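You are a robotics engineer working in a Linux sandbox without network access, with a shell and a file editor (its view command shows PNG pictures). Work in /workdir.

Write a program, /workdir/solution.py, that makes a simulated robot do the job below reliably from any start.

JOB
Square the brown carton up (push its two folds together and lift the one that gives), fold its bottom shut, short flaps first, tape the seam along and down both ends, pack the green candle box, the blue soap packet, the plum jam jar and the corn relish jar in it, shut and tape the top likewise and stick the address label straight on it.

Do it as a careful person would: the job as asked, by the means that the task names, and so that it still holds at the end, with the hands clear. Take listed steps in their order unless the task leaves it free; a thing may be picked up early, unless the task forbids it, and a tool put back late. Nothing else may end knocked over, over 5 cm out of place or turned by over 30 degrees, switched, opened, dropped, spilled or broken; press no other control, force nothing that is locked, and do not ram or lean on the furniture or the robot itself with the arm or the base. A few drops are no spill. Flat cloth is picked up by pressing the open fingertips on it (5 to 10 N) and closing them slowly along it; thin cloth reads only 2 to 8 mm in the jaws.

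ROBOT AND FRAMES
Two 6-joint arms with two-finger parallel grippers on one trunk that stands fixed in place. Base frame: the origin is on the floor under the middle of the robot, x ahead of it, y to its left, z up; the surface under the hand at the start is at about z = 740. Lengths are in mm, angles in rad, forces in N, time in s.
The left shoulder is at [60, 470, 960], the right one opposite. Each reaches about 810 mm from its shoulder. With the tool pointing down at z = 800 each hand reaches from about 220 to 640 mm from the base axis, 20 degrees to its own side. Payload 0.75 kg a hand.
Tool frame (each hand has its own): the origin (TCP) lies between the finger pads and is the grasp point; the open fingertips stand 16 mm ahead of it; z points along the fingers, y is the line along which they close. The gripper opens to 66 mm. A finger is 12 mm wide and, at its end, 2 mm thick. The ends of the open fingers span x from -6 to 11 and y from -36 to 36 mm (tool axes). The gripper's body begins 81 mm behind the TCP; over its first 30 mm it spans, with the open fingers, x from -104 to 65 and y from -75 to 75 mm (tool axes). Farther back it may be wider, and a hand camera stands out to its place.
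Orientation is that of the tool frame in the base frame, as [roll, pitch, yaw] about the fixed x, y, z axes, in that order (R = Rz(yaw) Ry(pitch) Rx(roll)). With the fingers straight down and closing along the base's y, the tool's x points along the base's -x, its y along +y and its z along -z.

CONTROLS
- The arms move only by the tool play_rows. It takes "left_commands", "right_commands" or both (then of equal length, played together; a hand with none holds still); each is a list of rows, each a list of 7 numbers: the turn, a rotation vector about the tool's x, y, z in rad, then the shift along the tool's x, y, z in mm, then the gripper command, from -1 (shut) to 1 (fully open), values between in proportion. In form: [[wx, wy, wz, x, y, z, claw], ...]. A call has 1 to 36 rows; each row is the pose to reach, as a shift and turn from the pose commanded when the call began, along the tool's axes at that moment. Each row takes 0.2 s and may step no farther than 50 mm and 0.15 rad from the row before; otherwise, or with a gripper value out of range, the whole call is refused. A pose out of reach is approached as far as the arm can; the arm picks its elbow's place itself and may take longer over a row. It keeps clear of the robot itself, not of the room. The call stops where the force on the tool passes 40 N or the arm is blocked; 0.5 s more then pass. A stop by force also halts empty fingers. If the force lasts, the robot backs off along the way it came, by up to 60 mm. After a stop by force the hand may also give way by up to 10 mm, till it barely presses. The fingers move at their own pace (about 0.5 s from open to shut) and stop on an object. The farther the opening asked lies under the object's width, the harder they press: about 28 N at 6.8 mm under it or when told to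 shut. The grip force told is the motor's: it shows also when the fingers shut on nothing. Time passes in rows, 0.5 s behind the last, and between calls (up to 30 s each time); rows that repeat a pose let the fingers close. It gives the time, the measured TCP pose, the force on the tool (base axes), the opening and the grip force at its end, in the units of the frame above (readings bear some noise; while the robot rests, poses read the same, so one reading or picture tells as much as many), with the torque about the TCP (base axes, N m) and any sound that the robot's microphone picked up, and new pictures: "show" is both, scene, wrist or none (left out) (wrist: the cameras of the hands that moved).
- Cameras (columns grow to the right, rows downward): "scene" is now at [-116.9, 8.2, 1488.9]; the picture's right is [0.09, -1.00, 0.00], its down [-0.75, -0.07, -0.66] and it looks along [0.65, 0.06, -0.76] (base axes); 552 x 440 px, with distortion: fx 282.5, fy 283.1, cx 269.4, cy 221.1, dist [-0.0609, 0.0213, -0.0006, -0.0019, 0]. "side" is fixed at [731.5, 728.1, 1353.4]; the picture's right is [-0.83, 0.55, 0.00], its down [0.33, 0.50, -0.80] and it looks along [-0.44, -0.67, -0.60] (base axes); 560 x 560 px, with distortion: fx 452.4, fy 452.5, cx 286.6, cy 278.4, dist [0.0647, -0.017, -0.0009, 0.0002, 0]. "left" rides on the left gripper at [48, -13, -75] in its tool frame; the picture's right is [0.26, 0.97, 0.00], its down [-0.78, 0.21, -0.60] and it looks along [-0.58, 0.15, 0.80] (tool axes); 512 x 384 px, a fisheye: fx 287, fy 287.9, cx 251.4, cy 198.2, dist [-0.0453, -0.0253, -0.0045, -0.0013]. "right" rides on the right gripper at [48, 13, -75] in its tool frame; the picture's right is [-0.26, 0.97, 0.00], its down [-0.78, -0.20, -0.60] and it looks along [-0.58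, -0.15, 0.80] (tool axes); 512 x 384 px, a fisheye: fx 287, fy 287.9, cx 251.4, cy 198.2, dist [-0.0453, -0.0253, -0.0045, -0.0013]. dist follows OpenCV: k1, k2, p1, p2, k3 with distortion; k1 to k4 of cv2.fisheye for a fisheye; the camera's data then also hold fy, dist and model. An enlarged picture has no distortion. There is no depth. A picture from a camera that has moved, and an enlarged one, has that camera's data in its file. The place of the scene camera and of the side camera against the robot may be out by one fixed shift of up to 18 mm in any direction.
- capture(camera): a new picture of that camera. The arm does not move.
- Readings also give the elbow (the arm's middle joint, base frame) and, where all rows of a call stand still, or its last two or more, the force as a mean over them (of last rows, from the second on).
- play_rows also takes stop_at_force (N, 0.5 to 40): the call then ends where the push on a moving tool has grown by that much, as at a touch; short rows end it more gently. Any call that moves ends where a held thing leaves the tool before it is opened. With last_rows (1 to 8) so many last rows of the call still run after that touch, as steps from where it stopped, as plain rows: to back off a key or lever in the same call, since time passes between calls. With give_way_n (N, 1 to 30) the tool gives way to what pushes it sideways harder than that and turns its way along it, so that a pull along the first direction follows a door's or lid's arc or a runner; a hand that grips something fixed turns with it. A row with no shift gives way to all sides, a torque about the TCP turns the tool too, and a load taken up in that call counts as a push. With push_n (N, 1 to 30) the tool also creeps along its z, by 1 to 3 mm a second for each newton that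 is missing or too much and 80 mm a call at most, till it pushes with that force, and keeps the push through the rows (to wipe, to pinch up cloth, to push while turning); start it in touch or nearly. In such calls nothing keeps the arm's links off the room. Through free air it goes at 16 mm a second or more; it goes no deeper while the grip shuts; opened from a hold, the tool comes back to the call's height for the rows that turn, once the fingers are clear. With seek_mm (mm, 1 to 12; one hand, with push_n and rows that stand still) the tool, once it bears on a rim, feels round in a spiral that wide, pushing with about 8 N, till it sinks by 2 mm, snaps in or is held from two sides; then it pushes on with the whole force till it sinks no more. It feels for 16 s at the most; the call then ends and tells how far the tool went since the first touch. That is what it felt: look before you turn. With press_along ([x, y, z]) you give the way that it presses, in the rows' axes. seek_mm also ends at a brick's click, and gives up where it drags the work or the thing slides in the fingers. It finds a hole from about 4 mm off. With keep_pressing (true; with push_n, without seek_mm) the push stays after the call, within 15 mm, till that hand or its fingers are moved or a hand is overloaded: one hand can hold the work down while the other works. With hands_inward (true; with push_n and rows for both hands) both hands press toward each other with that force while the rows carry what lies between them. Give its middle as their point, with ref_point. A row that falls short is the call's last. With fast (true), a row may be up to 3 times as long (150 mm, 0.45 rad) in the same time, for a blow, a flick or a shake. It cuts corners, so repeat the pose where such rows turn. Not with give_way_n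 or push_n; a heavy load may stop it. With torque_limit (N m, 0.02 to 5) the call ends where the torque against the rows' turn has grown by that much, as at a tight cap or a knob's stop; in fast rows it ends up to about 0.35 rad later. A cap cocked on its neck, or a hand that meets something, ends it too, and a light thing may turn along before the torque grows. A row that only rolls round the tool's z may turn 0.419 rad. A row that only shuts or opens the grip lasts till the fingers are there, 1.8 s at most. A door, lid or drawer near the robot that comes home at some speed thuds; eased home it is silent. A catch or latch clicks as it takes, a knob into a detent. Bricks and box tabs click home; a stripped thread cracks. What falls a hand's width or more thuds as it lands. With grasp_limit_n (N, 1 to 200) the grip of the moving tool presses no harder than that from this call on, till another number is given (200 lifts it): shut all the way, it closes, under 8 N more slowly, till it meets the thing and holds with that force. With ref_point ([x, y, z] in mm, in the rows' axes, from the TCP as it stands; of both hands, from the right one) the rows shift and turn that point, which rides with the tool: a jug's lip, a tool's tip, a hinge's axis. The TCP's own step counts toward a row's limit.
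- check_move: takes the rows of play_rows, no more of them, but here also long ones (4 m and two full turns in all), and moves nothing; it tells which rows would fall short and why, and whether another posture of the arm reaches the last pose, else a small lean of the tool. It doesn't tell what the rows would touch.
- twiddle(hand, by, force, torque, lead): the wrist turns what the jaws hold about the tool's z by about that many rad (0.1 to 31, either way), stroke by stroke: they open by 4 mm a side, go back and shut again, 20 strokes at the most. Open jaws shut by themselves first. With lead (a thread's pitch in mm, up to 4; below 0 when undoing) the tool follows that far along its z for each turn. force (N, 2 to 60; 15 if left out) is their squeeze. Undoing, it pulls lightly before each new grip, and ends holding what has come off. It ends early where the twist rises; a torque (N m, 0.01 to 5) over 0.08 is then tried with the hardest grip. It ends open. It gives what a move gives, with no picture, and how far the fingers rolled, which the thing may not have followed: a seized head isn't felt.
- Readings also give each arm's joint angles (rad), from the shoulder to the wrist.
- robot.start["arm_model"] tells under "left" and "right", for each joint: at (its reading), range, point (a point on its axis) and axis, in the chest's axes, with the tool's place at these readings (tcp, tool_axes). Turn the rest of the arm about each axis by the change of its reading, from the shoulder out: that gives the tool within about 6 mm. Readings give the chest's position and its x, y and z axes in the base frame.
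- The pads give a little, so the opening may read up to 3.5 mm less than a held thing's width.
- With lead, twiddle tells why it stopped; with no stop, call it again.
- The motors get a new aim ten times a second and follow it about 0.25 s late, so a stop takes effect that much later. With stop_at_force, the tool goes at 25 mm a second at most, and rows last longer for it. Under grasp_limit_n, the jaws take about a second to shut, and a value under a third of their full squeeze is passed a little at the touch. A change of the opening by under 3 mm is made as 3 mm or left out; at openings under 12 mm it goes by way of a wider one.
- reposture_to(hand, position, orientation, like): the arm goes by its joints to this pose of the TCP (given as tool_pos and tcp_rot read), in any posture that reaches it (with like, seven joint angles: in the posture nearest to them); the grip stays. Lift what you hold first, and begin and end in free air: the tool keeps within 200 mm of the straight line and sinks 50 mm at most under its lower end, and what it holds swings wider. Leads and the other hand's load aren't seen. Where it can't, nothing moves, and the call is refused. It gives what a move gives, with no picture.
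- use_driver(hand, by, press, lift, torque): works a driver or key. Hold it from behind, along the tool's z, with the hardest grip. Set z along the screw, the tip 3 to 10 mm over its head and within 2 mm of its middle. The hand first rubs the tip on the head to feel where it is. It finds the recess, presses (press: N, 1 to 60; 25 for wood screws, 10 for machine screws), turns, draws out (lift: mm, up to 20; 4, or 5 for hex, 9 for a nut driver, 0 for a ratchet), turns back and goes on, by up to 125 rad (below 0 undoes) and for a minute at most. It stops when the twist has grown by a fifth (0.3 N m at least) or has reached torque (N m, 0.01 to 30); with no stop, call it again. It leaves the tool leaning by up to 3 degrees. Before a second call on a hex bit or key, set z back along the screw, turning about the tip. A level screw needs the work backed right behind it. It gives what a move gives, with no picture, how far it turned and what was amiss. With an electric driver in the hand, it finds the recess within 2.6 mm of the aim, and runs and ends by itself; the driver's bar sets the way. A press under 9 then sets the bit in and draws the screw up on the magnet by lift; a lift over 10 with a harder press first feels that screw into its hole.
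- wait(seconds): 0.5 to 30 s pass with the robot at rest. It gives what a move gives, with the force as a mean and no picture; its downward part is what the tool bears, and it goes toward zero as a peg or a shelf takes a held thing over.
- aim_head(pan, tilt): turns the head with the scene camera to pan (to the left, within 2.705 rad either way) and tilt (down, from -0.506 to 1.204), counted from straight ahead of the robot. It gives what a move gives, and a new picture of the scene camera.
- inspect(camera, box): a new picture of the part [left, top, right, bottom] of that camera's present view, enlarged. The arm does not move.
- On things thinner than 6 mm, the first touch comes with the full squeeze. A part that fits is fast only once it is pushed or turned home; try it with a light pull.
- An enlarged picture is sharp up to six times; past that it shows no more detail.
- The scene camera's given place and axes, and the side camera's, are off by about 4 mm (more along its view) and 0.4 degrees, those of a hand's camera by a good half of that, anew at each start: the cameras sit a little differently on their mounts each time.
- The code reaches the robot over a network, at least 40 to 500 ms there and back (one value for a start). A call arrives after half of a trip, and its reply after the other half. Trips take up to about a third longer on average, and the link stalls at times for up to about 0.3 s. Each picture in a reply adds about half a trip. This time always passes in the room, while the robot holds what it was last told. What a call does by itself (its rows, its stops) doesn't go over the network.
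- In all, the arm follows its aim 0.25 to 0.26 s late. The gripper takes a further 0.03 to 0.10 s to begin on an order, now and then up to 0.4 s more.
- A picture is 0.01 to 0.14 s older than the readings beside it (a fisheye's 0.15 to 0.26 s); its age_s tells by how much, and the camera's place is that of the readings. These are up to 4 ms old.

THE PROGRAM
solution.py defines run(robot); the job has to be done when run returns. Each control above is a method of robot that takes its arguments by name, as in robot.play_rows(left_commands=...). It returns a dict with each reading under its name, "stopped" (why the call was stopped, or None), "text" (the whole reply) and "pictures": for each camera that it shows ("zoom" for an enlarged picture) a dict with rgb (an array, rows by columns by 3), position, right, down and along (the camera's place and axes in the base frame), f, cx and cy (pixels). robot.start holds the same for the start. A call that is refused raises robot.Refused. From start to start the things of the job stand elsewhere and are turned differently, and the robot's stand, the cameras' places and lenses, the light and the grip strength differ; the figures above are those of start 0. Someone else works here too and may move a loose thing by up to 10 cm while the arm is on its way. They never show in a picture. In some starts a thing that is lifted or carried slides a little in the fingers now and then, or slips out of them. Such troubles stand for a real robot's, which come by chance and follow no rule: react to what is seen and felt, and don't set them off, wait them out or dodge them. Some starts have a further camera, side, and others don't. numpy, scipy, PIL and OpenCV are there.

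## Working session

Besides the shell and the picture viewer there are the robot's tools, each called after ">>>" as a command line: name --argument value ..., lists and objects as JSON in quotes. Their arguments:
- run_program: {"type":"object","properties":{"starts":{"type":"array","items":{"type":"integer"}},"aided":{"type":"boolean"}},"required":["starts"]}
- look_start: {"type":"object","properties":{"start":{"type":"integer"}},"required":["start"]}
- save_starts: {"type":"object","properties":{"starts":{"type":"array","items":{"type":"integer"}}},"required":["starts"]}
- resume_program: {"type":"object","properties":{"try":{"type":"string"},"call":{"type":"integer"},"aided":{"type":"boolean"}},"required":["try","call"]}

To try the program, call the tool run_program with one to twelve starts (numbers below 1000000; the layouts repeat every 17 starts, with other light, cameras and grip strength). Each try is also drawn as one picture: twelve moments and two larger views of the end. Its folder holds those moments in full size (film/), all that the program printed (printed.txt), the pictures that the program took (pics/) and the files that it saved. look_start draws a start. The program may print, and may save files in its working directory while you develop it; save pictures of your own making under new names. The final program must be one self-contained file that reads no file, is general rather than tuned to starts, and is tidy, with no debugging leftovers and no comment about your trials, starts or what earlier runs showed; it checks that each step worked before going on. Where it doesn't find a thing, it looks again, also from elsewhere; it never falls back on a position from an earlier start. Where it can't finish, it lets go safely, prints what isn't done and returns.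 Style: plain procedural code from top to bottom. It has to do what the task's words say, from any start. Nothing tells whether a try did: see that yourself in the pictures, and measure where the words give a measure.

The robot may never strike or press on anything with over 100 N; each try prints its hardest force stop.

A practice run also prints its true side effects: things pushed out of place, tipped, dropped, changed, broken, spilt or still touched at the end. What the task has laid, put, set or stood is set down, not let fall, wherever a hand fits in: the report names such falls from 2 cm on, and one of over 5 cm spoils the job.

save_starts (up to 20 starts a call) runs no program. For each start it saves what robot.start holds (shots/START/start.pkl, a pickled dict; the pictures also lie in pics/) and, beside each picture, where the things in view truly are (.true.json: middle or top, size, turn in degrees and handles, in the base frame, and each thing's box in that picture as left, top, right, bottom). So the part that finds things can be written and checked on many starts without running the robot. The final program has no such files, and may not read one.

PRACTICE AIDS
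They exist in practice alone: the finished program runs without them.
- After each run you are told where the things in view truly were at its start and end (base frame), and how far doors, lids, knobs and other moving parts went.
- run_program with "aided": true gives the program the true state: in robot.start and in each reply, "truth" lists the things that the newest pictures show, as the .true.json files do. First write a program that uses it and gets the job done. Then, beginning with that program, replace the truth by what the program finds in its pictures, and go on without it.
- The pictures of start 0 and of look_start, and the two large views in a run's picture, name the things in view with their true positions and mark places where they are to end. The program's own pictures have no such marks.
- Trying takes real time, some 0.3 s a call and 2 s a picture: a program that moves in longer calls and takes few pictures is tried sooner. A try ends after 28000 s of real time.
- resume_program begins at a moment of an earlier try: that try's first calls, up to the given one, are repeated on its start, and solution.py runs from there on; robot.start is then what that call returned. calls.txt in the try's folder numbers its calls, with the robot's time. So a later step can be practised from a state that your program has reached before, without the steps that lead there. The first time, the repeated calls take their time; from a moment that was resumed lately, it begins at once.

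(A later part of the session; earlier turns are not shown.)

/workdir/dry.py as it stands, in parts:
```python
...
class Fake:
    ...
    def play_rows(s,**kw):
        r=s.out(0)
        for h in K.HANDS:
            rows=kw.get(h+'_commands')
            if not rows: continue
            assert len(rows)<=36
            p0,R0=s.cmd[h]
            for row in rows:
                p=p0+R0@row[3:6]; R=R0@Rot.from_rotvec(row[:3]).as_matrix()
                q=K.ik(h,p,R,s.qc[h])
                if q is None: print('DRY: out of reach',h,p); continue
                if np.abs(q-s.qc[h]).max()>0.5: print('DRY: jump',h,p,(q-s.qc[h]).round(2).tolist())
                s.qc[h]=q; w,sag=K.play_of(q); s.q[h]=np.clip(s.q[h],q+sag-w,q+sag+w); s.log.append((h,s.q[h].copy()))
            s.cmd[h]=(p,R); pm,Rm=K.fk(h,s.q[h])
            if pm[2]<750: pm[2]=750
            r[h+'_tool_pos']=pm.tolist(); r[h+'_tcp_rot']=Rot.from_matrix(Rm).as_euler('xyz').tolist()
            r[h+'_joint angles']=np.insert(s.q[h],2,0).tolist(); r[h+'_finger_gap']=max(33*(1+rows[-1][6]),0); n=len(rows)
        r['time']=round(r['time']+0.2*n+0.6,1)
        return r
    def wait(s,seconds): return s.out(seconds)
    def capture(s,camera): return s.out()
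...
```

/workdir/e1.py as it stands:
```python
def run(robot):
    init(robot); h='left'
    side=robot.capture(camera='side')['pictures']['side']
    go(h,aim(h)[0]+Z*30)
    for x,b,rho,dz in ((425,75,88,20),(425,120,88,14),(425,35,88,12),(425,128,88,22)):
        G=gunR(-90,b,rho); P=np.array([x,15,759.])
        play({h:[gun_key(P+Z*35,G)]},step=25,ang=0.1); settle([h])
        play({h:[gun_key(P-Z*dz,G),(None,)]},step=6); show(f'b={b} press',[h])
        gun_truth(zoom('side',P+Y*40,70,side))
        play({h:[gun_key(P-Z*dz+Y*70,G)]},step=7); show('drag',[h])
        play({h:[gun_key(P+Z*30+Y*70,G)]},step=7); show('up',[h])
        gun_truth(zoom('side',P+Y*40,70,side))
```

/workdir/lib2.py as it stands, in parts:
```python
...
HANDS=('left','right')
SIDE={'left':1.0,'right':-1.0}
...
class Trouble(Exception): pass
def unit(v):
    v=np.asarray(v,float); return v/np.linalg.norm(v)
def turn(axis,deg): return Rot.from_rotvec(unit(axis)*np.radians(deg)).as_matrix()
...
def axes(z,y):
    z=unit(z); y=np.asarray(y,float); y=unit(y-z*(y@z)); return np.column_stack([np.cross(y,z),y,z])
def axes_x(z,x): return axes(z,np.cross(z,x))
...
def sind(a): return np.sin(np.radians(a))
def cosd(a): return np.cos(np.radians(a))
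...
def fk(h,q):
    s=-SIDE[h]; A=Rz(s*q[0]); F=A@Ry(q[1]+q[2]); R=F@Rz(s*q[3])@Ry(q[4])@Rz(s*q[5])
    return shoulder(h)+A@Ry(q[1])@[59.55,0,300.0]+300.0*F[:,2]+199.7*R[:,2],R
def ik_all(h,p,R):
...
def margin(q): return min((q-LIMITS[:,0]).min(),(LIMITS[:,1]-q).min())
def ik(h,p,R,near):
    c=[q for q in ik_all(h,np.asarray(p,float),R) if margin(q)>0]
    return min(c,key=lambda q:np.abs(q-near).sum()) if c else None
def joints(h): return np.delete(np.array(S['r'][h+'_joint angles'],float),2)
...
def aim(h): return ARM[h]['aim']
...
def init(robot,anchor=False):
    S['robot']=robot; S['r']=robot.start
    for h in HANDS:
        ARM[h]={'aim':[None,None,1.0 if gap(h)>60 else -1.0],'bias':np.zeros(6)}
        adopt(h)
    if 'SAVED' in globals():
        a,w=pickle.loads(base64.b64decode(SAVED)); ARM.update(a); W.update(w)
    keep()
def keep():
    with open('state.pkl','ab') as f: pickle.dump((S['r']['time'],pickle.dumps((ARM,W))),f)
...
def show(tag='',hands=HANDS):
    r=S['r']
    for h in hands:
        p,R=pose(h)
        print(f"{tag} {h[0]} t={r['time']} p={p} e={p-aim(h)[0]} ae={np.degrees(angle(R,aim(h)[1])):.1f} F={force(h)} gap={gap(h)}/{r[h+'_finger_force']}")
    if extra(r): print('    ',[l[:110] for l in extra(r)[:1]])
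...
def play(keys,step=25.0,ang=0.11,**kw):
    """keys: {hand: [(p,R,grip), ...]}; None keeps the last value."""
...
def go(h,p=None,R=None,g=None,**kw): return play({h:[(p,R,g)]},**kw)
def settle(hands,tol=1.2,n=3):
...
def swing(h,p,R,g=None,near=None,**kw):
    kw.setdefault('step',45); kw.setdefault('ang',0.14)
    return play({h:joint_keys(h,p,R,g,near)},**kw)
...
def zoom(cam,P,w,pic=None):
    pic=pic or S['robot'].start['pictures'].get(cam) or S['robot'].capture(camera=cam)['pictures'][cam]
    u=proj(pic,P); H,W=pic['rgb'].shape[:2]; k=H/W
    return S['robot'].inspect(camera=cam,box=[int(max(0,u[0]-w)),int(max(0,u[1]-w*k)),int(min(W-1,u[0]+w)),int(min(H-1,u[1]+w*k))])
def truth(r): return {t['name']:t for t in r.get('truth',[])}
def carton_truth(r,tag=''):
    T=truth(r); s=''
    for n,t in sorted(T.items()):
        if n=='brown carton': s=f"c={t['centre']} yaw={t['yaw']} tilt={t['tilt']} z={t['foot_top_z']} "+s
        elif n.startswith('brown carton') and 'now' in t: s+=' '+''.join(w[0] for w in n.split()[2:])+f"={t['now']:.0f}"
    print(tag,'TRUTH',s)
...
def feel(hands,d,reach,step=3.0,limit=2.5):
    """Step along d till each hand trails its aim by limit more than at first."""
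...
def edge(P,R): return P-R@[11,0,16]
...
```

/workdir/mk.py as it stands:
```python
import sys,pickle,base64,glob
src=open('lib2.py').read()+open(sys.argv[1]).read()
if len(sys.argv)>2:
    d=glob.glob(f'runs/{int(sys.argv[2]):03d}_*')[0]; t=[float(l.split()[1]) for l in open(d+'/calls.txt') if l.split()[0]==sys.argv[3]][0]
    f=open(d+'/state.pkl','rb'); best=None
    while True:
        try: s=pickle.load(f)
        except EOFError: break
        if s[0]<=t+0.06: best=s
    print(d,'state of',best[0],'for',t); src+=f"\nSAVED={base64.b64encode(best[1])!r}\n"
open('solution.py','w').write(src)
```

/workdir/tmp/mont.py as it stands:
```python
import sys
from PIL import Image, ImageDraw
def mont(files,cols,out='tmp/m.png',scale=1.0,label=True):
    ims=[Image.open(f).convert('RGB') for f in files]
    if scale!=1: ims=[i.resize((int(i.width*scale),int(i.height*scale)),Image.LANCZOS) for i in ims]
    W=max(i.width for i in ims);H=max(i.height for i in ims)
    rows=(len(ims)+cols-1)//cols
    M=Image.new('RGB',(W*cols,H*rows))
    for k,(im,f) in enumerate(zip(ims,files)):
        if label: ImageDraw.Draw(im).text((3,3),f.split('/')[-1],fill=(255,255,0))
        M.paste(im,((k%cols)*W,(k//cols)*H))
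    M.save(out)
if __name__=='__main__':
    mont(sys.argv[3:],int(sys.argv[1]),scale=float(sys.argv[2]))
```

View /workdir/tmp/m.png

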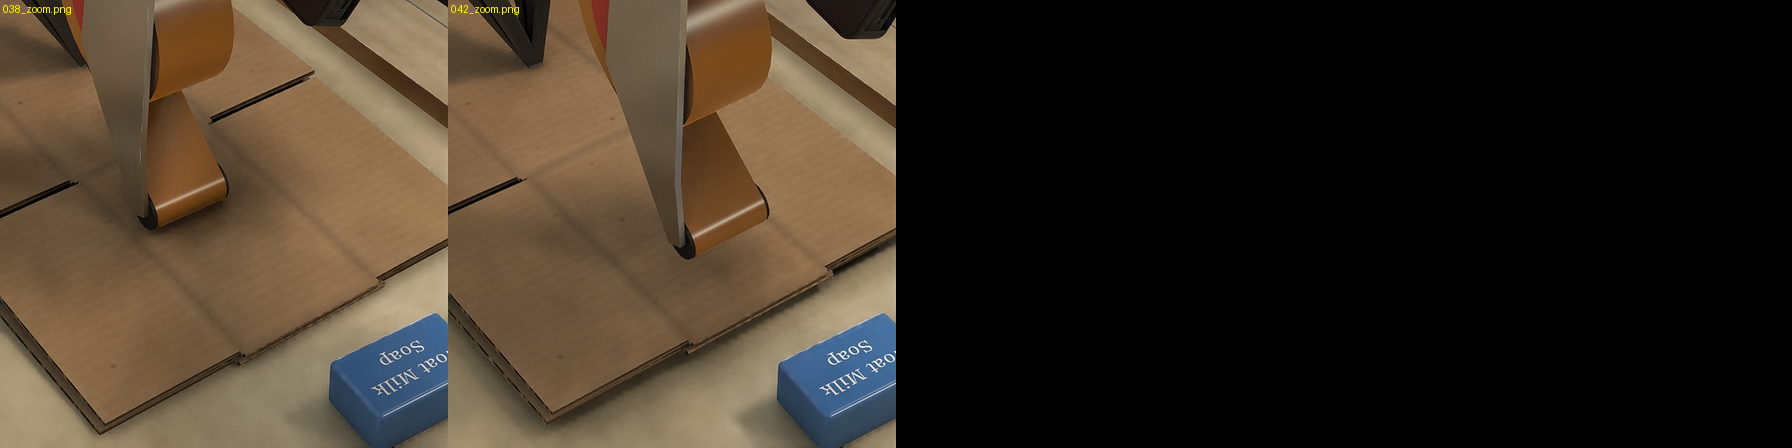

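```bash
cd /workdir
cat >> lib2.py <<'EOF'
TIP=np.array([5,0,16.])
def at(P,R,g=None): return (P-R@TIP,R,g)
def leaning(d,deg,flip=1):
    """Fingers down, their tips leaning toward d by deg; the camera's side faces d (flip=-1: away)."""
    return axes_x(-Z*cosd(deg)+d*sind(deg),flip*(d*cosd(deg)+Z*sind(deg)))
def swing2(goals,**kw):
    q0={h:ARM[h]['q'] for h in goals}; q1={}
    for h,k in goals.items():
        q1[h]=ik(h,k[0],k[1],k[3] if len(k)>3 else q0[h])
        if q1[h] is None: raise Trouble(f'no ik {h} {k[0]} {k[1]}')
    n=int(np.ceil(max(np.abs(q1[h]-q0[h]).max() for h in goals)/0.08))+1
    kw.setdefault('step',45); kw.setdefault('ang',0.14)
    return play({h:[(*fk(h,q0[h]+(q1[h]-q0[h])*(i+1)/n),goals[h][2]) for i in range(n)] for h in goals},**kw)
def look(P,w=150,tag='',cam='side'):
    r=zoom(cam,P,w,W.get(cam)); carton_truth(r,tag)
    T=truth(r); print('     ',{n[13:]:t['centre'] for n,t in T.items() if n.endswith('wall')})
    return r
EOF
cat > job.py <<'EOF'
def square():
    c,u=W['c'],W['u']; a=np.cross(u,Z)
    L=c+121*u-15*a; Rr=c-291*u-15*a; L[2]=Rr[2]=740
    RL=leaning(-u,22); RR=leaning(u,22)
    play({'left':[(edge(L+10*u+Z*150,RL),RL,-1),(edge(L+10*u+Z*10,RL),)],'right':[(edge(Rr-10*u+Z*150,RR),RR,-1),(edge(Rr-10*u+Z*10,RR),)]},step=35)
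    settle(HANDS)
    f=feel(HANDS,-Z,30)
    for h,P in (('left',L),('right',Rr)):
        p,R=f[h]; P[2]=(p+R@[11,0,16])[2]
    play({'left':[(edge(L+10*u-Z*.5,RL),RL)],'right':[(edge(Rr-10*u+Z*5.5,RR),RR)]})
    d=14
    play({'left':[(edge(L-d*u-Z*.5,RL),RL)],'right':[(edge(Rr+d*u+Z*5.5,RR),RR)]},step=5); show(f'd={d}')
    def keys(t):
        s=170*(1-cosd(t)); k=np.clip((t-55)/45,0,1)
        RL=leaning(-u,22+17*k); dd=d-4*min(1,t/45)
        return (edge(L-(dd+0.5*s)*u+Z*(-0.5+2.7*k+1.5*min(1,t/30)),RL),RL),(edge(Rr+(dd+0.5*s)*u+Z*(170*sind(t)-0.4),RR),RR)
    K=[keys(t) for t in np.linspace(2,96,25)[1:]]
    play({'left':[k[0] for k in K],'right':[k[1] for k in K]},step=14); show('arc')
    W['c']=c-95*u; look(W['c']+Z*50)
    play({'left':[(aim('left')[0]+u*20+Z*10,),(aim('left')[0]+u*25+Z*100,)],'right':[(aim('right')[0]-u*50+Z*10,),(aim('right')[0]-u*130+Z*20,)]},step=14)
    T=truth(look(W['c']+Z*50)); W['c']=np.array(T['brown carton']['centre'])
    yaw=np.radians(T['brown carton']['yaw']); W['u']=-np.array([np.cos(yaw),np.sin(yaw),0]); W['angle']=T['brown carton left wall']['now']
def clamp_keys(C,u,half,tilt,roll,flip=1):
    out={}
    for h in HANDS:
        s=SIDE[h]; R=turn(u,roll)@leaning(-s*u,90-tilt,-flip); out[h]=at(C+s*half*u,R,1)
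    return out
def both(seq,**kw): return play({h:[k[h] for k in seq] for h in HANDS},**kw)
def stand_up():
    u=W['u']; C=W['c']-85*cosd(W['angle'])*u; C[2]=825
    swing2(clamp_keys(C+Z*60,u,160,30,0)); both([clamp_keys(C,u,135,30,0)]); settle(HANDS); show('beside')
    both([clamp_keys(C,u,108,30,0)],step=6); show('clamp'); look(C)
    both([clamp_keys(C+Z*60,u,108,20,0),clamp_keys(C+Z*110,u,108,0,0)],step=12); show('lifted'); look(C+Z*100)
    both([clamp_keys(C+Z*110,u,108,0,r) for r in (30,60,90)],step=12); show('rolled'); look(C+Z*100)
    C[2]=875; both([clamp_keys(C,u,108,0,90)],step=8); show('down'); look(C)
    both([clamp_keys(C,u,135,0,90),clamp_keys(C+Z*80,u,160,0,90)],step=15); look(C)
    W['C']=C
EOF
cat job.py > e1.py; cat >> e1.py <<'EOF'
def run(robot):
    init(robot); T=truth(robot.start); W['side']={k:v for k,v in robot.start['pictures']['side'].items()}; W['side']['rgb']=np.zeros((560,560,0))
    W['c']=np.array(T['brown carton']['centre']); yaw=np.radians(T['brown carton']['yaw']); W['u']=-np.array([np.cos(yaw),np.sin(yaw),0])
    square(); keep(); stand_up(); keep()
EOF
sed -i "s/^            print('   feel'.*$//" lib2.py
sed -i 's/if pm\[2\]<750: pm\[2\]=750/if pm[2]<757: pm[2]=757/' dry.py
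python3 mk.py e1.py && python3 dry.py 3 2>&1 | grep -v "TRUTH\|''\|wall" | tail -25; rm -f state.pkl
```

```text
d=14 l t=9.2 p=[400.  128.2 757. ] e=[-0.   0.   0.5] ae=0.0 F=[0.  0.3 0.1] gap=0.0/0.0
d=14 r t=9.2 p=[ 400.  -288.2  762.4] e=[-0.  -0.1 -0.1] ae=0.0 F=[-0.7  0.5 -1. ] gap=0.0/0.1
arc l t=14.6 p=[400.   40.6 757. ] e=[-0.   0.   1.3] ae=0.0 F=[0.  0.3 0.1] gap=0.0/0.0
arc r t=14.6 p=[ 400.  -198.3  925.6] e=[-0.  -0.  -0.1] ae=0.0 F=[-0.7  0.5 -1. ] gap=0.0/0.1
beside l t=30.0 p=[415.   66.4 837.3] e=[-0.   0.  -0.1] ae=0.0 F=[0.  0.3 0.1] gap=66.0/0.0
beside r t=30.0 p=[ 415.  -226.3  837.3] e=[-0. -0. -0.] ae=0.0 F=[-0.7  0.5 -1. ] gap=66.0/0.1
clamp l t=31.6 p=[415.   39.4 837.3] e=[ 0. -0. -0.] ae=0.0 F=[0.  0.3 0.1] gap=66.0/0.0
clamp r t=31.6 p=[ 415.  -199.3  837.3] e=[-0. -0. -0.] ae=0.0 F=[-0.7  0.5 -1. ] gap=66.0/0.1
lifted l t=34.1 p=[415.   44.1 940.1] e=[ 0.  -0.   0.1] ae=0.0 F=[0.  0.3 0.1] gap=66.0/0.0
lifted r t=34.1 p=[ 415. -204.  940.] e=[-0. -0.  0.] ae=0.0 F=[-0.7  0.5 -1. ] gap=66.0/0.1
rolled l t=37.8 p=[419.9  44.1 934.9] e=[-0.1  0.  -0.1] ae=0.0 F=[0.  0.3 0.1] gap=66.0/0.0
rolled r t=37.8 p=[ 420.  -203.9  934.9] e=[-0.  -0.  -0.1] ae=0.0 F=[-0.7  0.5 -1. ] gap=66.0/0.1
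down l t=40.1 p=[420.   44.1 875. ] e=[-0.  0. -0.] ae=0.0 F=[0.  0.3 0.1] gap=66.0/0.0
down r t=40.1 p=[ 420.  -203.9  875. ] e=[-0. -0. -0.] ae=0.0 F=[-0.7  0.5 -1. ] gap=66.0/0.1
DRY done 23 calls 42.5 s
```

>>> run_program --starts '[3]' --aided true

```text
start 3: the program ran to its end; ended at 50 s after 29 calls; force stops 0; side effects: none; picture: runs/023_start3/film.png
truly, at the start (base frame, mm): brown carton middle [415.0, 5.0, 742.0], turned -90.0 degrees; green candle box middle [415.0, 325.0, 760.0], turned 98.0 degrees; brown carton inside top [370.0, 5.0, 828.0], turned -90.0 degrees; blue soap packet middle [410.0, 198.0, 755.0], turned -4.0 degrees; plum jam jar middle [311.0, 368.0, 773.0], turned 159.0 degrees; corn relish jar middle [305.0, 205.0, 773.0], turned -90.0 degrees; address label middle [495.0, -400.0, 815.0], turned -90.0 degrees; red tape gun middle [550.0, 306.0, 769.0], turned -82.0 degrees; brown carton front bottom flap middle [321.0, 5.0, 742.0], turned to 0.0 degrees (shut 90.0, open 0.0); brown carton left bottom flap middle [325.0, 40.0, 749.0], turned to 0.0 degrees (shut 90.0, open 0.0); brown carton back bottom flap middle [321.0, -165.0, 752.0], turned to 0.0 degrees (shut 90.0, open 0.0); brown carton left wall middle [415.0, 40.0, 749.0], turned to 2.0 degrees (shut 90.0, open 0.0); brown carton back wall middle [415.0, -165.0, 752.0], turned to 178.0 degrees (shut 90.0, open 0.0); brown carton left top flap middle [505.0, 40.0, 749.0], turned to 0.0 degrees (shut 90.0, open 0.0); brown carton front top flap middle [509.0, 5.0, 742.0], turned to 0.0 degrees (shut 90.0, open 0.0); brown carton back top flap middle [509.0, -165.0, 752.0], turned to 0.0 degrees (shut 90.0, open 0.0)
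truly, at the end (base frame, mm): brown carton middle [408.0, -73.0, 742.0], turned -89.0 degrees; green candle box middle [415.0, 325.0, 760.0], turned 98.0 degrees; brown carton inside top [364.0, -74.0, 828.0], turned -89.0 degrees; blue soap packet middle [468.0, 235.0, 755.0], turned -4.0 degrees; plum jam jar middle [311.0, 368.0, 773.0], turned 159.0 degrees; corn relish jar middle [305.0, 205.0, 773.0], turned -90.0 degrees; address label middle [495.0, -400.0, 815.0], turned -90.0 degrees; brown carton back wall middle [410.0, -225.0, 823.0], turned to 153.0 degrees (shut 90.0, open 0.0); brown carton left wall middle [408.0, -28.0, 784.0], turned to 27.0 degrees (shut 90.0, open 0.0); brown carton right wall middle [411.0, -270.0, 781.0], turned to 27.0 degrees (shut 90.0, open 0.0); brown carton left top flap middle [497.0, -27.0, 784.0], turned to 0.1 degrees (shut 90.0, open 0.0); brown carton back bottom flap middle [317.0, -226.0, 823.0], turned to -0.1 degrees (shut 90.0, open 0.0); brown carton left bottom flap middle [318.0, -29.0, 785.0], turned to -1.0 degrees (shut 90.0, open 0.0); brown carton back top flap middle [504.0, -223.0, 823.0], turned to -0.7 degrees (shut 90.0, open 0.0); brown carton right bottom flap middle [321.0, -271.0, 781.0], turned to 0.7 degrees (shut 90.0, open 0.0); brown carton right top flap middle [501.0, -268.0, 781.0], turned to 1.3 degrees (shut 90.0, open 0.0)
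truly, parts that move: brown carton front bottom flap turns from 90 (shut) to 0 (open) degrees: 0 at the start, 0 to 1.7 on the way, 1.7 at the end; brown carton left bottom flap turns from 90 (shut) to 0 (open) degrees: 0 at the start, -1.1 to 0 on the way, -1 at the end; brown carton back bottom flap turns from 90 (shut) to 0 (open) degrees: 0 at the start, -0.1 to 0 on the way, -0.1 at the end; brown carton left wall turns from 90 (shut) to 0 (open) degrees: 2 at the start, 2 to 105.2 on the way, 27 at the end; brown carton back wall turns from 90 (shut) to 0 (open) degrees: 178 at the start, 74.8 to 178 on the way, 153 at the end; brown carton left top flap turns from 90 (shut) to 0 (open) degrees: 0 at the start, 0 to 0.1 on the way, 0.1 at the end; brown carton front top flap turns from 90 (shut) to 0 (open) degrees: 0 at the start, 0 to 0.2 on the way, 0.2 at the end; brown carton back top flap turns from 90 (shut) to 0 (open) degrees: 0 at the start, -0.7 to 0 on the way, -0.7 at the end
=-91.0 tilt=1 z=[745.0, 753.0]  bbf=0 btf=0 bw=75 fbf=-0 ftf=0 lbf=0 ltf=0 lw=105 rtf=-0
      {'left wall': [419.0, 31.0, 835.0], 'back wall': [418.0, -69.0, 917.0]}
 TRUTH c=[413.0, -93.0, 742.0] yaw=-91.0 tilt=0 z=[740.0, 743.0]  bbf=0 btf=0 bw=145 lbf=-0 ltf=-0 lw=35 rbf=-0 rtf=-0 rw=35
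      {'left wall': [413.0, -41.0, 794.0], 'back wall': [411.0, -232.0, 843.0], 'right wall': [411.0, -284.0, 791.0]}
beside l t=36.6 p=[414.1 -16.8 836.3] e=[-0.2 -0.4 -1. ] ae=0.2 F=[ 3.5 -2.8 -1. ] gap=65.5/0.1
beside r t=36.6 p=[ 409.1 -308.1  836.8] e=[-0.1  0.9 -0.5] ae=0.4 F=[-2.9  0.9  5.9] gap=65.9/0.0
clamp l t=38.3 p=[414.6 -42.9 839.3] e=[0.7 0.5 2. ] ae=0.5 F=[-4.9  4.5  1.7] gap=65.5/0.1
clamp r t=38.3 p=[ 410.8 -281.7  835.6] e=[ 1.1  0.3 -1.7] ae=0.5 F=[-3.2  0.1  4.1] gap=65.9/0.1
 TRUTH c=[410.0, -80.0, 758.0] yaw=-90.0 tilt=7 z=[740.0, 776.0]  bbf=0 btf=-1 bw=170 fbf=2 ftf=0 lbf=-1 ltf=-0 lw=10 rtf=1
      {'back wall': [410.0, -243.0, 810.0], 'left wall': [409.0, -42.0, 771.0]}
lifted l t=40.9 p=[415.6 -36.1 940.5] e=[1.7 2.6 0.5] ae=0.5 F=[ 0.8 -0.7  2.4] gap=65.5/0.0
lifted r t=40.9 p=[ 408.5 -287.5  937.7] e=[-1.1 -0.8 -2.3] ae=1.4 F=[-3.5  0.9  2.7] gap=65.9/0.0
 TRUTH c=[411.0, -84.0, 742.0] yaw=-89.0 tilt=0 z=[740.0, 744.0]  bbf=0 btf=-1 bw=151 fbf=1 lbf=-1 ltf=-0 lw=29 rtf=1 rw=29
      {'back wall': [412.0, -233.0, 828.0], 'left wall': [410.0, -38.0, 786.0], 'right wall': [413.0, -280.0, 783.0]}
rolled l t=44.9 p=[421.7 -37.2 937.1] e=[2.8 1.6 2.1] ae=0.8 F=[-3.7  3.5  2.2] gap=65.5/0.0
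rolled r t=44.9 p=[ 414.9 -287.9  933.2] e=[ 0.3 -1.1 -1.8] ae=1.0 F=[-2.6  0.1  1.8] gap=65.9/0.0
 TRUTH c=[411.0, -84.0, 742.0] yaw=-89.0 tilt=0 z=[740.0, 744.0]  bbf=0 btf=-1 bw=151 ftf=0 lbf=-1 ltf=-0 lw=29 rtf=1 rw=29
      {'back wall': [412.0, -233.0, 828.0], 'left wall': [410.0, -38.0, 786.0], 'right wall': [413.0, -280.0, 783.0]}
down l t=47.3 p=[422.8 -37.1 878.8] e=[3.9 1.7 3.8] ae=1.0 F=[-5.2  4.1  3.5] gap=65.5/0.1
down r t=47.3 p=[ 414.6 -287.6  873.5] e=[-0.  -0.8 -1.5] ae=0.7 F=[-5.7 -2.6  9. ] gap=64.7/0.0
 TRUTH c=[406.0, -65.0, 781.0] yaw=-87.0 tilt=18 z=[764.0, 798.0]  bbf=0 btf=-1 bw=173 fbf=2 ftf=0 lbf=-1 ltf=0 lw=7 rtf=1
      {'left wall': [399.0, -30.0, 794.0], 'back wall': [408.0, -234.0, 804.0]}
 TRUTH c=[408.0, -73.0, 742.0] yaw=-89.0 tilt=0 z=[740.0, 743.0]  bbf=-0 btf=-1 bw=153 lbf=-1 ltf=0 lw=27 rbf=1 rtf=1 rw=27
      {'back wall': [410.0, -225.0, 823.0], 'left wall': [408.0, -28.0, 784.0], 'right wall': [411.0, -270.0, 781.0]}
```

```bash
cd /workdir && d=$(ls -d runs/* | tail -1); echo $d; python3 tmp/mont.py 4 0.7 $(ls $d/pics/*zoom.png); head -12 $d/printed.txt; cat $d/calls.txt | tail -20 | tr '\n' ';'
```

```text
runs/023_start3
d=14 l t=12.2 p=[406.2 138.2 758.2] e=[ 6.2 10.   0.7] ae=0.9 F=[-7.6 16.9  9.6] gap=0.0/18.5
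d=14 r t=12.2 p=[ 406.3 -301.   761.2] e=[  6.3 -12.8  -0.6] ae=1.4 F=[ -3.7 -15.    1.6] gap=0.0/17.2
arc l t=17.8 p=[405.5  44.  757.7] e=[5.5 3.4 0.9] ae=0.6 F=[-3.2  8.1  2.7] gap=0.0/18.4
arc r t=17.8 p=[ 405.  -204.5  927.4] e=[ 5.  -6.2  2.4] ae=1.1 F=[-4.5 -6.8  0.1] gap=0.0/16.9
 TRUTH c=[415.0, -112.0, 749.0] yaw=-91.0 tilt=1 z=[745.0, 753.0]  bbf=0 btf=0 bw=75 fbf=-0 ftf=0 lbf=0 ltf=0 lw=105 rtf=-0
      {'left wall': [419.0, 31.0, 835.0], 'back wall': [418.0, -69.0, 917.0]}
 TRUTH c=[413.0, -93.0, 742.0] yaw=-91.0 tilt=0 z=[740.0, 743.0]  bbf=0 btf=0 bw=145 lbf=-0 ltf=-0 lw=35 rbf=-0 rtf=-0 rw=35
      {'left wall': [413.0, -41.0, 794.0], 'back wall': [411.0, -232.0, 843.0], 'right wall': [411.0, -284.0, 791.0]}
beside l t=36.6 p=[414.1 -16.8 836.3] e=[-0.2 -0.4 -1. ] ae=0.2 F=[ 3.5 -2.8 -1. ] gap=65.5/0.1
beside r t=36.6 p=[ 409.1 -308.1  836.8] e=[-0.1  0.9 -0.5] ae=0.4 F=[-2.9  0.9  5.9] gap=65.9/0.0
clamp l t=38.3 p=[414.6 -42.9 839.3] e=[0.7 0.5 2. ] ae=0.5 F=[-4.9  4.5  1.7] gap=65.5/0.1
clamp r t=38.3 p=[ 410.8 -281.7  835.6] e=[ 1.1  0.3 -1.7] ae=0.5 F=[-3.2  0.1  4.1] gap=65.9/0.1
10 17.8 s play_rows;11 18.0 s inspect;12 20.9 s play_rows;13 21.0 s inspect;14 27.0 s play_rows;15 32.6 s play_rows;16 33.9 s play_rows;17 34.9 s play_rows;18 35.8 s play_rows;19 36.6 s play_rows;20 38.3 s play_rows;21 38.4 s inspect;22 40.9 s play_rows;23 41.1 s inspect;24 44.9 s play_rows;25 45.0 s inspect;26 47.3 s play_rows;27 47.5 s inspect;28 49.8 s play_rows;29 49.9 s inspect;
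```

View /workdir/tmp/m.png

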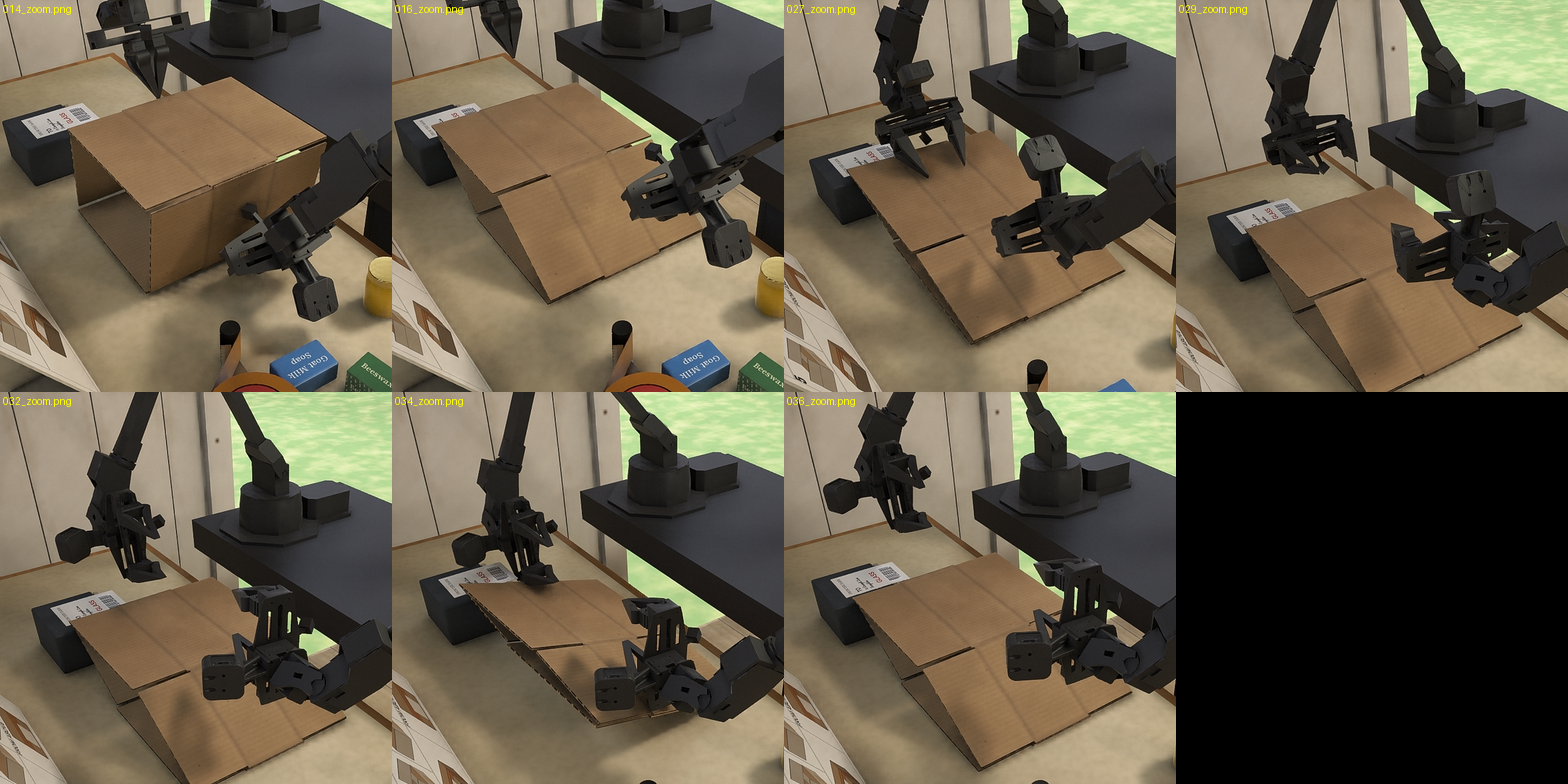

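```bash
cd /workdir
cat > e1.py <<'EOF'
def run(robot):
    init(robot); c,u=W['c'],W['u']
    L=aim('left')[0]+aim('left')[1]@[11,0,16]+14*u+Z*0.5; Rr=aim('right')[0]+aim('right')[1]@[11,0,16]-14*u-5.5*Z
    d=14
    def keys(t,shift,sq=0):
        b=min(t,90); s=170*(1-cosd(b)); k=np.clip((b-55)/35,0,1); g=max(t-90,0)
        RL=leaning(-u,22+13*k+min(g,15)); RR=leaning(u,22+13*k+min(g,15)); dd=d-6*min(1,t/45)-sq
        pl=L-shift*u+Z*(-0.5+2.0*k+1.5*min(1,t/30))-u*240*(1-cosd(g))+Z*240*sind(g)
        pr=Rr+(s-shift)*u+Z*(170*sind(b)-0.4)
        e=unit(pr-pl)*min(1,g/20)-u*(1-min(1,g/20))
        return {'left':(edge(pl+dd*e,RL),RL),'right':(edge(pr-dd*e,RR),RR)}
    def both(seq,**kw): return play({h:[k[h] for k in seq] for h in HANDS},**kw)
    both([keys(t,70*(1-cosd(t))) for t in np.linspace(2,90,20)[1:]],step=16); show('90')
    P=c-70*u+Z*100
    for top,hold in ((105,20),(125,0),(145,0),(160,0)):
        both([keys(t,70) for t in np.linspace(90,top,10)[1:]],step=14); show(f'top {top}'); look(P,200)
        if hold: robot.wait(seconds=hold)
        both([keys(t,70) for t in np.linspace(top,90,10)[1:]],step=14)
        both([keys(90,70,8)]+[keys(t,70,8) for t in np.linspace(90,40,10)[1:]],step=14); show('free'); look(P,200)
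        robot.wait(seconds=5); look(P,200)
        both([keys(t,70,4) for t in np.linspace(40,90,10)[1:]]+[keys(90,70)],step=14)
EOF
python3 mk.py e1.py 23 9
```

```text
runs/023_start3 state of 12.2 for 12.2
```

>>> resume_program --try "023_start3" --call 9 --aided true

```text
start 3: the program ran to its end; ended at 133 s after 34 calls; force stops 0; side effects: none; picture: runs/024_start3/film.png
truly, at the start (base frame, mm): brown carton middle [415.0, 5.0, 742.0], turned -90.0 degrees; green candle box middle [415.0, 325.0, 760.0], turned 98.0 degrees; brown carton inside top [370.0, 5.0, 828.0], turned -90.0 degrees; blue soap packet middle [410.0, 198.0, 755.0], turned -4.0 degrees; plum jam jar middle [311.0, 368.0, 773.0], turned 159.0 degrees; corn relish jar middle [305.0, 205.0, 773.0], turned -90.0 degrees; address label middle [495.0, -400.0, 815.0], turned -90.0 degrees; red tape gun middle [550.0, 306.0, 769.0], turned -82.0 degrees; brown carton front bottom flap middle [321.0, 5.0, 742.0], turned to 0.0 degrees (shut 90.0, open 0.0); brown carton left bottom flap middle [325.0, 40.0, 749.0], turned to 0.0 degrees (shut 90.0, open 0.0); brown carton back bottom flap middle [321.0, -165.0, 752.0], turned to 0.0 degrees (shut 90.0, open 0.0); brown carton left wall middle [415.0, 40.0, 749.0], turned to 2.0 degrees (shut 90.0, open 0.0); brown carton back wall middle [415.0, -165.0, 752.0], turned to 178.0 degrees (shut 90.0, open 0.0); brown carton left top flap middle [505.0, 40.0, 749.0], turned to 0.0 degrees (shut 90.0, open 0.0); brown carton front top flap middle [509.0, 5.0, 742.0], turned to 0.0 degrees (shut 90.0, open 0.0); brown carton back top flap middle [509.0, -165.0, 752.0], turned to 0.0 degrees (shut 90.0, open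 0.0)
truly, at the end (base frame, mm): brown carton middle [410.0, -77.0, 742.0], turned -89.0 degrees; green candle box middle [415.0, 325.0, 760.0], turned 98.0 degrees; brown carton inside top [366.0, -78.0, 828.0], turned -89.0 degrees; blue soap packet middle [468.0, 235.0, 755.0], turned -4.0 degrees; plum jam jar middle [311.0, 368.0, 773.0], turned 159.0 degrees; corn relish jar middle [305.0, 205.0, 773.0], turned -90.0 degrees; address label middle [495.0, -400.0, 815.0], turned -90.0 degrees; brown carton back wall middle [412.0, -214.0, 847.0], turned to 143.6 degrees (shut 90.0, open 0.0); brown carton left wall middle [410.0, -24.0, 796.0], turned to 36.4 degrees (shut 90.0, open 0.0); brown carton back bottom flap middle [318.0, -215.0, 847.0], turned to 0.0 degrees (shut 90.0, open 0.0); brown carton left bottom flap middle [320.0, -25.0, 796.0], turned to 0.0 degrees (shut 90.0, open 0.0); brown carton back top flap middle [505.0, -213.0, 847.0], turned to 0.0 degrees (shut 90.0, open 0.0); brown carton left top flap middle [500.0, -24.0, 796.0], turned to 0.0 degrees (shut 90.0, open 0.0); brown carton right wall middle [412.0, -267.0, 793.0], turned to 36.4 degrees (shut 90.0, open 0.0); brown carton front bottom flap middle [316.0, -78.0, 742.0], turned to 0.0 degrees (shut 90.0, open 0.0); brown carton right bottom flap middle [322.0, -267.0, 793.0], turned to -0.0 degrees (shut 90.0, open 0.0)
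truly, parts that move: brown carton front bottom flap turns from 90 (shut) to 0 (open) degrees: 0 at the start, 0 to 0 on the way, 0 at the end; brown carton left bottom flap turns from 90 (shut) to 0 (open) degrees: 0 at the start, 0 to 0 on the way, 0 at the end; brown carton back bottom flap turns from 90 (shut) to 0 (open) degrees: 0 at the start, 0 to 0 on the way, 0 at the end; brown carton left wall turns from 90 (shut) to 0 (open) degrees: 2 at the start, 2 to 101 on the way, 36.4 at the end; brown carton back wall turns from 90 (shut) to 0 (open) degrees: 178 at the start, 79 to 178 on the way, 143.6 at the end; brown carton left top flap turns from 90 (shut) to 0 (open) degrees: 0 at the start, 0 to 0 on the way, 0 at the end; brown carton front top flap turns from 90 (shut) to 0 (open) degrees: 0 at the start, 0 to 0.1 on the way, 0.1 at the end; brown carton back top flap turns from 90 (shut) to 0 (open) degrees: 0 at the start, 0 to 0 on the way, 0 at the end
3.0], 'left wall': [410.0, -24.0, 796.0], 'back wall': [412.0, -214.0, 847.0]}
 TRUTH c=[410.0, -77.0, 742.0] yaw=-89.0 tilt=0 z=[740.0, 743.0]  bbf=0 btf=0 bw=144 lbf=0 ltf=0 lw=36 rtf=-0 rw=36
      {'right wall': [412.0, -267.0, 793.0], 'left wall': [410.0, -25.0, 796.0], 'back wall': [412.0, -214.0, 847.0]}
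top 145 l t=85.9 p=[398.9 -35.1 949. ] e=[-1.1 -0.3  2. ] ae=0.5 F=[-5.1  4.7  0.5] gap=0.0/18.6
top 145 r t=85.9 p=[ 400.8 -200.9  921.9] e=[ 0.8 -3.4  3.1] ae=0.4 F=[-1.2 -0.2 -2.5] gap=0.0/17.5
 TRUTH c=[410.0, -77.0, 742.0] yaw=-89.0 tilt=0 z=[740.0, 743.0]  bbf=0 btf=0 bw=144 fbf=0 lbf=0 ltf=0 lw=36 rtf=-0 rw=36
      {'back wall': [412.0, -214.0, 847.0], 'right wall': [412.0, -267.0, 793.0], 'left wall': [410.0, -24.0, 796.0]}
free l t=94.9 p=[401.6  71.3 761.5] e=[ 1.6 -0.2  2.5] ae=0.2 F=[-5.6  3.7  1.3] gap=0.0/18.5
free r t=94.9 p=[ 400.7 -334.4  865.7] e=[ 0.7 -2.6  0.5] ae=0.5 F=[0.1 0.5 2. ] gap=0.0/17.7
 TRUTH c=[410.0, -77.0, 742.0] yaw=-89.0 tilt=0 z=[740.0, 743.0]  bbf=0 btf=0 bw=144 lbf=0 ltf=0 lw=36 rtf=-0 rw=36
      {'right wall': [412.0, -267.0, 793.0], 'left wall': [410.0, -24.0, 796.0], 'back wall': [412.0, -214.0, 847.0]}
 TRUTH c=[410.0, -77.0, 742.0] yaw=-89.0 tilt=0 z=[740.0, 743.0]  bbf=0 btf=0 bw=144 lbf=0 ltf=0 lw=36 rtf=-0 rw=36
      {'right wall': [412.0, -267.0, 793.0], 'left wall': [410.0, -24.0, 796.0], 'back wall': [412.0, -214.0, 847.0]}
top 160 l t=111.5 p=[399.5 -88.3 975.1] e=[-0.5  0.8  2.1] ae=0.4 F=[-5.4  6.6 -0.5] gap=0.0/18.8
top 160 r t=111.5 p=[ 401.7 -202.2  925.2] e=[ 1.7 -3.4  3.5] ae=0.6 F=[ 1.6  0.7 -2.8] gap=0.0/17.6
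 TRUTH c=[410.0, -77.0, 742.0] yaw=-89.0 tilt=0 z=[740.0, 743.0]  bbf=0 btf=0 bw=144 fbf=0 lbf=0 ltf=0 lw=36 rtf=-0 rw=36
      {'back wall': [412.0, -214.0, 847.0], 'right wall': [412.0, -267.0, 793.0], 'left wall': [410.0, -24.0, 796.0]}
free l t=122.2 p=[401.8  71.8 761.3] e=[1.8 0.3 2.3] ae=0.0 F=[-4.7  4.1  1.7] gap=0.0/18.4
free r t=122.2 p=[ 400.9 -333.3  865. ] e=[ 0.9 -1.5 -0.2] ae=0.6 F=[2.  0.3 1.8] gap=0.0/17.0
 TRUTH c=[410.0, -77.0, 742.0] yaw=-89.0 tilt=0 z=[740.0, 743.0]  bbf=0 btf=0 bw=144 lbf=0 ltf=0 lw=36 rtf=-0 rw=36
      {'right wall': [412.0, -267.0, 793.0], 'left wall': [410.0, -24.0, 796.0], 'back wall': [412.0, -214.0, 847.0]}
 TRUTH c=[410.0, -77.0, 742.0] yaw=-89.0 tilt=0 z=[740.0, 743.0]  bbf=0 btf=0 bw=144 lbf=0 ltf=0 lw=36 rtf=-0 rw=36
      {'right wall': [412.0, -267.0, 793.0], 'left wall': [410.0, -24.0, 796.0], 'back wall': [412.0, -214.0, 847.0]}
```

```bash
cd /workdir && d=$(ls -d runs/* | tail -1); echo $d; python3 tmp/mont.py 6 0.5 $(ls $d/pics/*zoom.png); grep -v "^      {" $d/printed.txt | head -14; head -10 runs/023_start3/calls.txt | tr '\n' ';'
```

```text
runs/024_start3
90 l t=16.6 p=[404.6  68.  757.9] e=[4.6 1.8 0.8] ae=0.5 F=[-3.   4.5  2.4] gap=0.0/18.2
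90 r t=16.6 p=[ 403.9 -200.8  924.7] e=[ 3.9 -4.6  2.7] ae=1.1 F=[-3.7 -3.   1.1] gap=0.0/17.1
top 105 l t=19.1 p=[402.3  63.1 815. ] e=[ 2.3  3.4 -1.7] ae=0.5 F=[ 4.9  0.6 -4.4] gap=0.0/18.1
top 105 r t=19.1 p=[ 402.3 -200.8  918.1] e=[ 2.3 -3.   3.5] ae=0.8 F=[ 0.7 -1.1  5.3] gap=0.0/17.1
 TRUTH c=[409.0, -93.0, 742.0] yaw=-90.0 tilt=0 z=[740.0, 743.0]  bbf=0 btf=0 bw=79 fbf=0 ftf=0 lbf=0 ltf=0 lw=101 rtf=-0
free l t=46.9 p=[402.   71.9 761.3] e=[2.  0.4 2.3] ae=0.2 F=[-4.3  4.8  1.3] gap=0.0/18.4
free r t=46.9 p=[ 401.4 -334.6  865.3] e=[ 1.4 -2.8  0.1] ae=0.5 F=[1.1 0.1 1.1] gap=0.0/17.3
 TRUTH c=[410.0, -77.0, 742.0] yaw=-89.0 tilt=0 z=[740.0, 743.0]  bbf=0 btf=0 bw=143 lbf=0 ltf=0 lw=37 rtf=-0 rw=37
 TRUTH c=[410.0, -77.0, 742.0] yaw=-89.0 tilt=0 z=[740.0, 743.0]  bbf=0 btf=0 bw=143 lbf=0 ltf=0 lw=37 rtf=-0 rw=37
top 125 l t=61.7 p=[400.6  23.3 894.1] e=[ 0.6 -0.7  3.2] ae=0.4 F=[-0.2  0.5 -2.8] gap=0.0/18.1
top 125 r t=61.7 p=[ 400.6 -200.6  919.1] e=[ 0.6 -3.2  3.1] ae=0.5 F=[-0.5 -0.8 -1.9] gap=0.0/16.8
 TRUTH c=[410.0, -77.0, 742.0] yaw=-89.0 tilt=0 z=[740.0, 743.0]  bbf=0 btf=0 bw=143 fbf=0 lbf=0 ltf=0 lw=37 rtf=-0 rw=37
free l t=70.9 p=[401.3  71.5 760.9] e=[ 1.3 -0.   1.9] ae=0.1 F=[-3.6  4.1  0.6] gap=0.0/18.2
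free r t=70.9 p=[ 401.5 -333.7  865.2] e=[ 1.5 -1.9  0. ] ae=0.4 F=[ 0.5 -0.5  1.9] gap=0.0/17.2
1 4.4 s play_rows;2 5.3 s play_rows;3 6.2 s play_rows;4 7.1 s play_rows;5 7.9 s play_rows;6 8.8 s play_rows;7 9.6 s play_rows;8 10.5 s play_rows;9 12.2 s play_rows;10 17.8 s play_rows;
```

View /workdir/tmp/m.png

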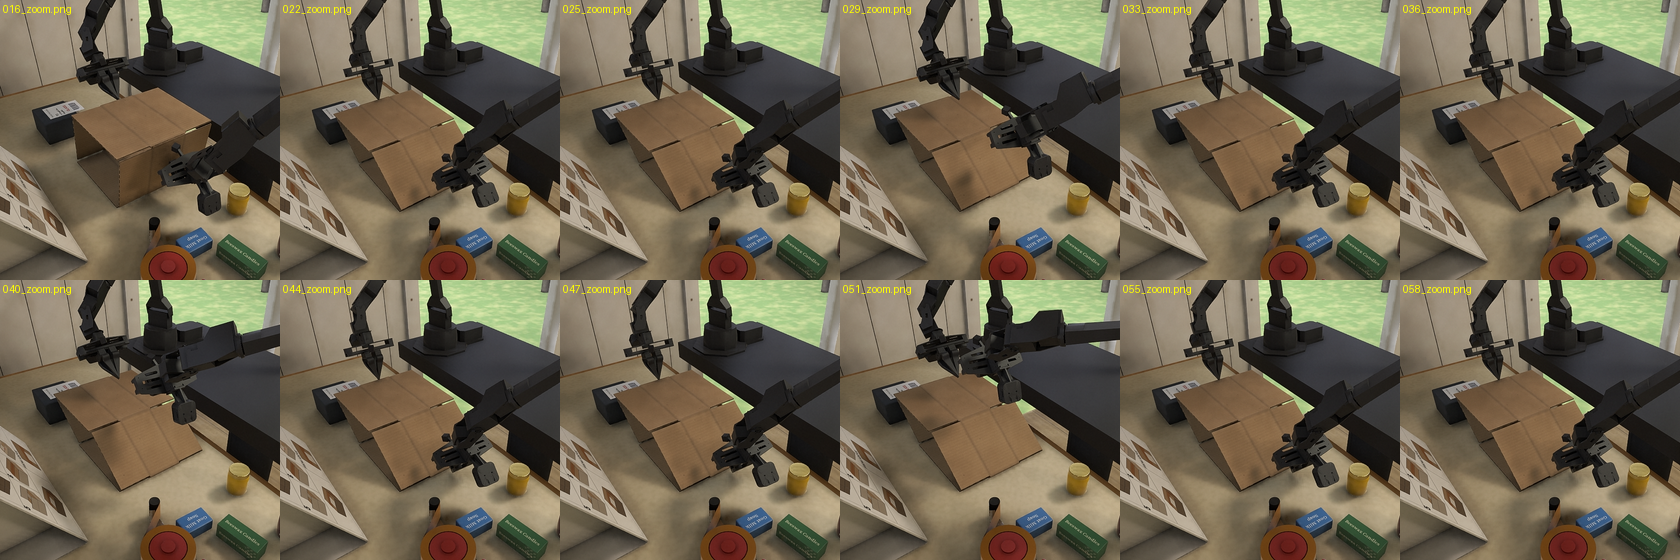

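```bash
cd /workdir && cat runs/024_start3/calls.txt | sed -n 9,20p | tr '\n' ';'
cat > e1.py <<'EOF'
def run(robot):
    init(robot); u=Y; a=X
    T=truth(robot.capture(camera='side')); c=np.array(T['brown carton']['centre']); b=np.array(T['brown carton back wall']['centre'])
    yaw=np.radians(T['brown carton']['yaw']); u=-np.array([np.cos(yaw),np.sin(yaw),0]); a=np.cross(u,Z)
    P=b-a*(136-28)+u*((c-b)@u)/2; E=c+136*a; E[2]=740
    R=axes(a*cosd(12)-Z*sind(12),Z)
    R2=axes(a*cosd(12)-Z*sind(12),-Z)
    for Rx in (R,R2): print([q.round(2).tolist() for q in ik_all('right',P,Rx)],[q.round(2).tolist() for q in ik_all('right',P+Z*150+a*100,turn(u,90)@Rx)])
    R=R if margin(ik('right',P,R,joints('right')))>0.1 and abs(ik('right',P,R,joints('right'))[5])<2 else R2
    play({'left':[(aim('left')[0]+u*20+Z*10,),(aim('left')[0]+u*60+Z*200,)],'right':[(aim('right')[0]+Z*120,)]},step=30)
    swing('right',P-a*70+Z*110,R,0.2); go('right',P-R[:,2]*60); settle(['right']); look(P,120)
    go('right',P-R[:,2]*10,step=12); play({'right':[(None,None,-1),(None,),(None,)]}); show('pinch',['right']); look(P,120)
    P=aim('right')[0]
    for seg in ((10,20,30,40),(50,60,70),(80,90)):
        play({'right':[(E-a*190*t/90+turn(u,t)@(P-E),turn(u,t)@R) for t in seg]},step=14); show(f'{seg[-1]}',['right']); look(c+Z*100,200)
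    go('right',g=0.2); go('right',aim('right')[0]-aim('right')[1][:,2]*60,step=14); look(c+Z*100,200)
EOF
python3 mk.py e1.py 24 16
```

```text
9 12.2 s play_rows;10 16.6 s play_rows;11 19.1 s play_rows;12 19.2 s inspect;13 39.9 s wait;14 42.4 s play_rows;15 46.9 s play_rows;16 47.1 s inspect;17 52.8 s wait;18 52.9 s inspect;19 57.5 s play_rows;20 61.7 s play_rows;runs/024_start3 state of 46.9 for 47.1
```

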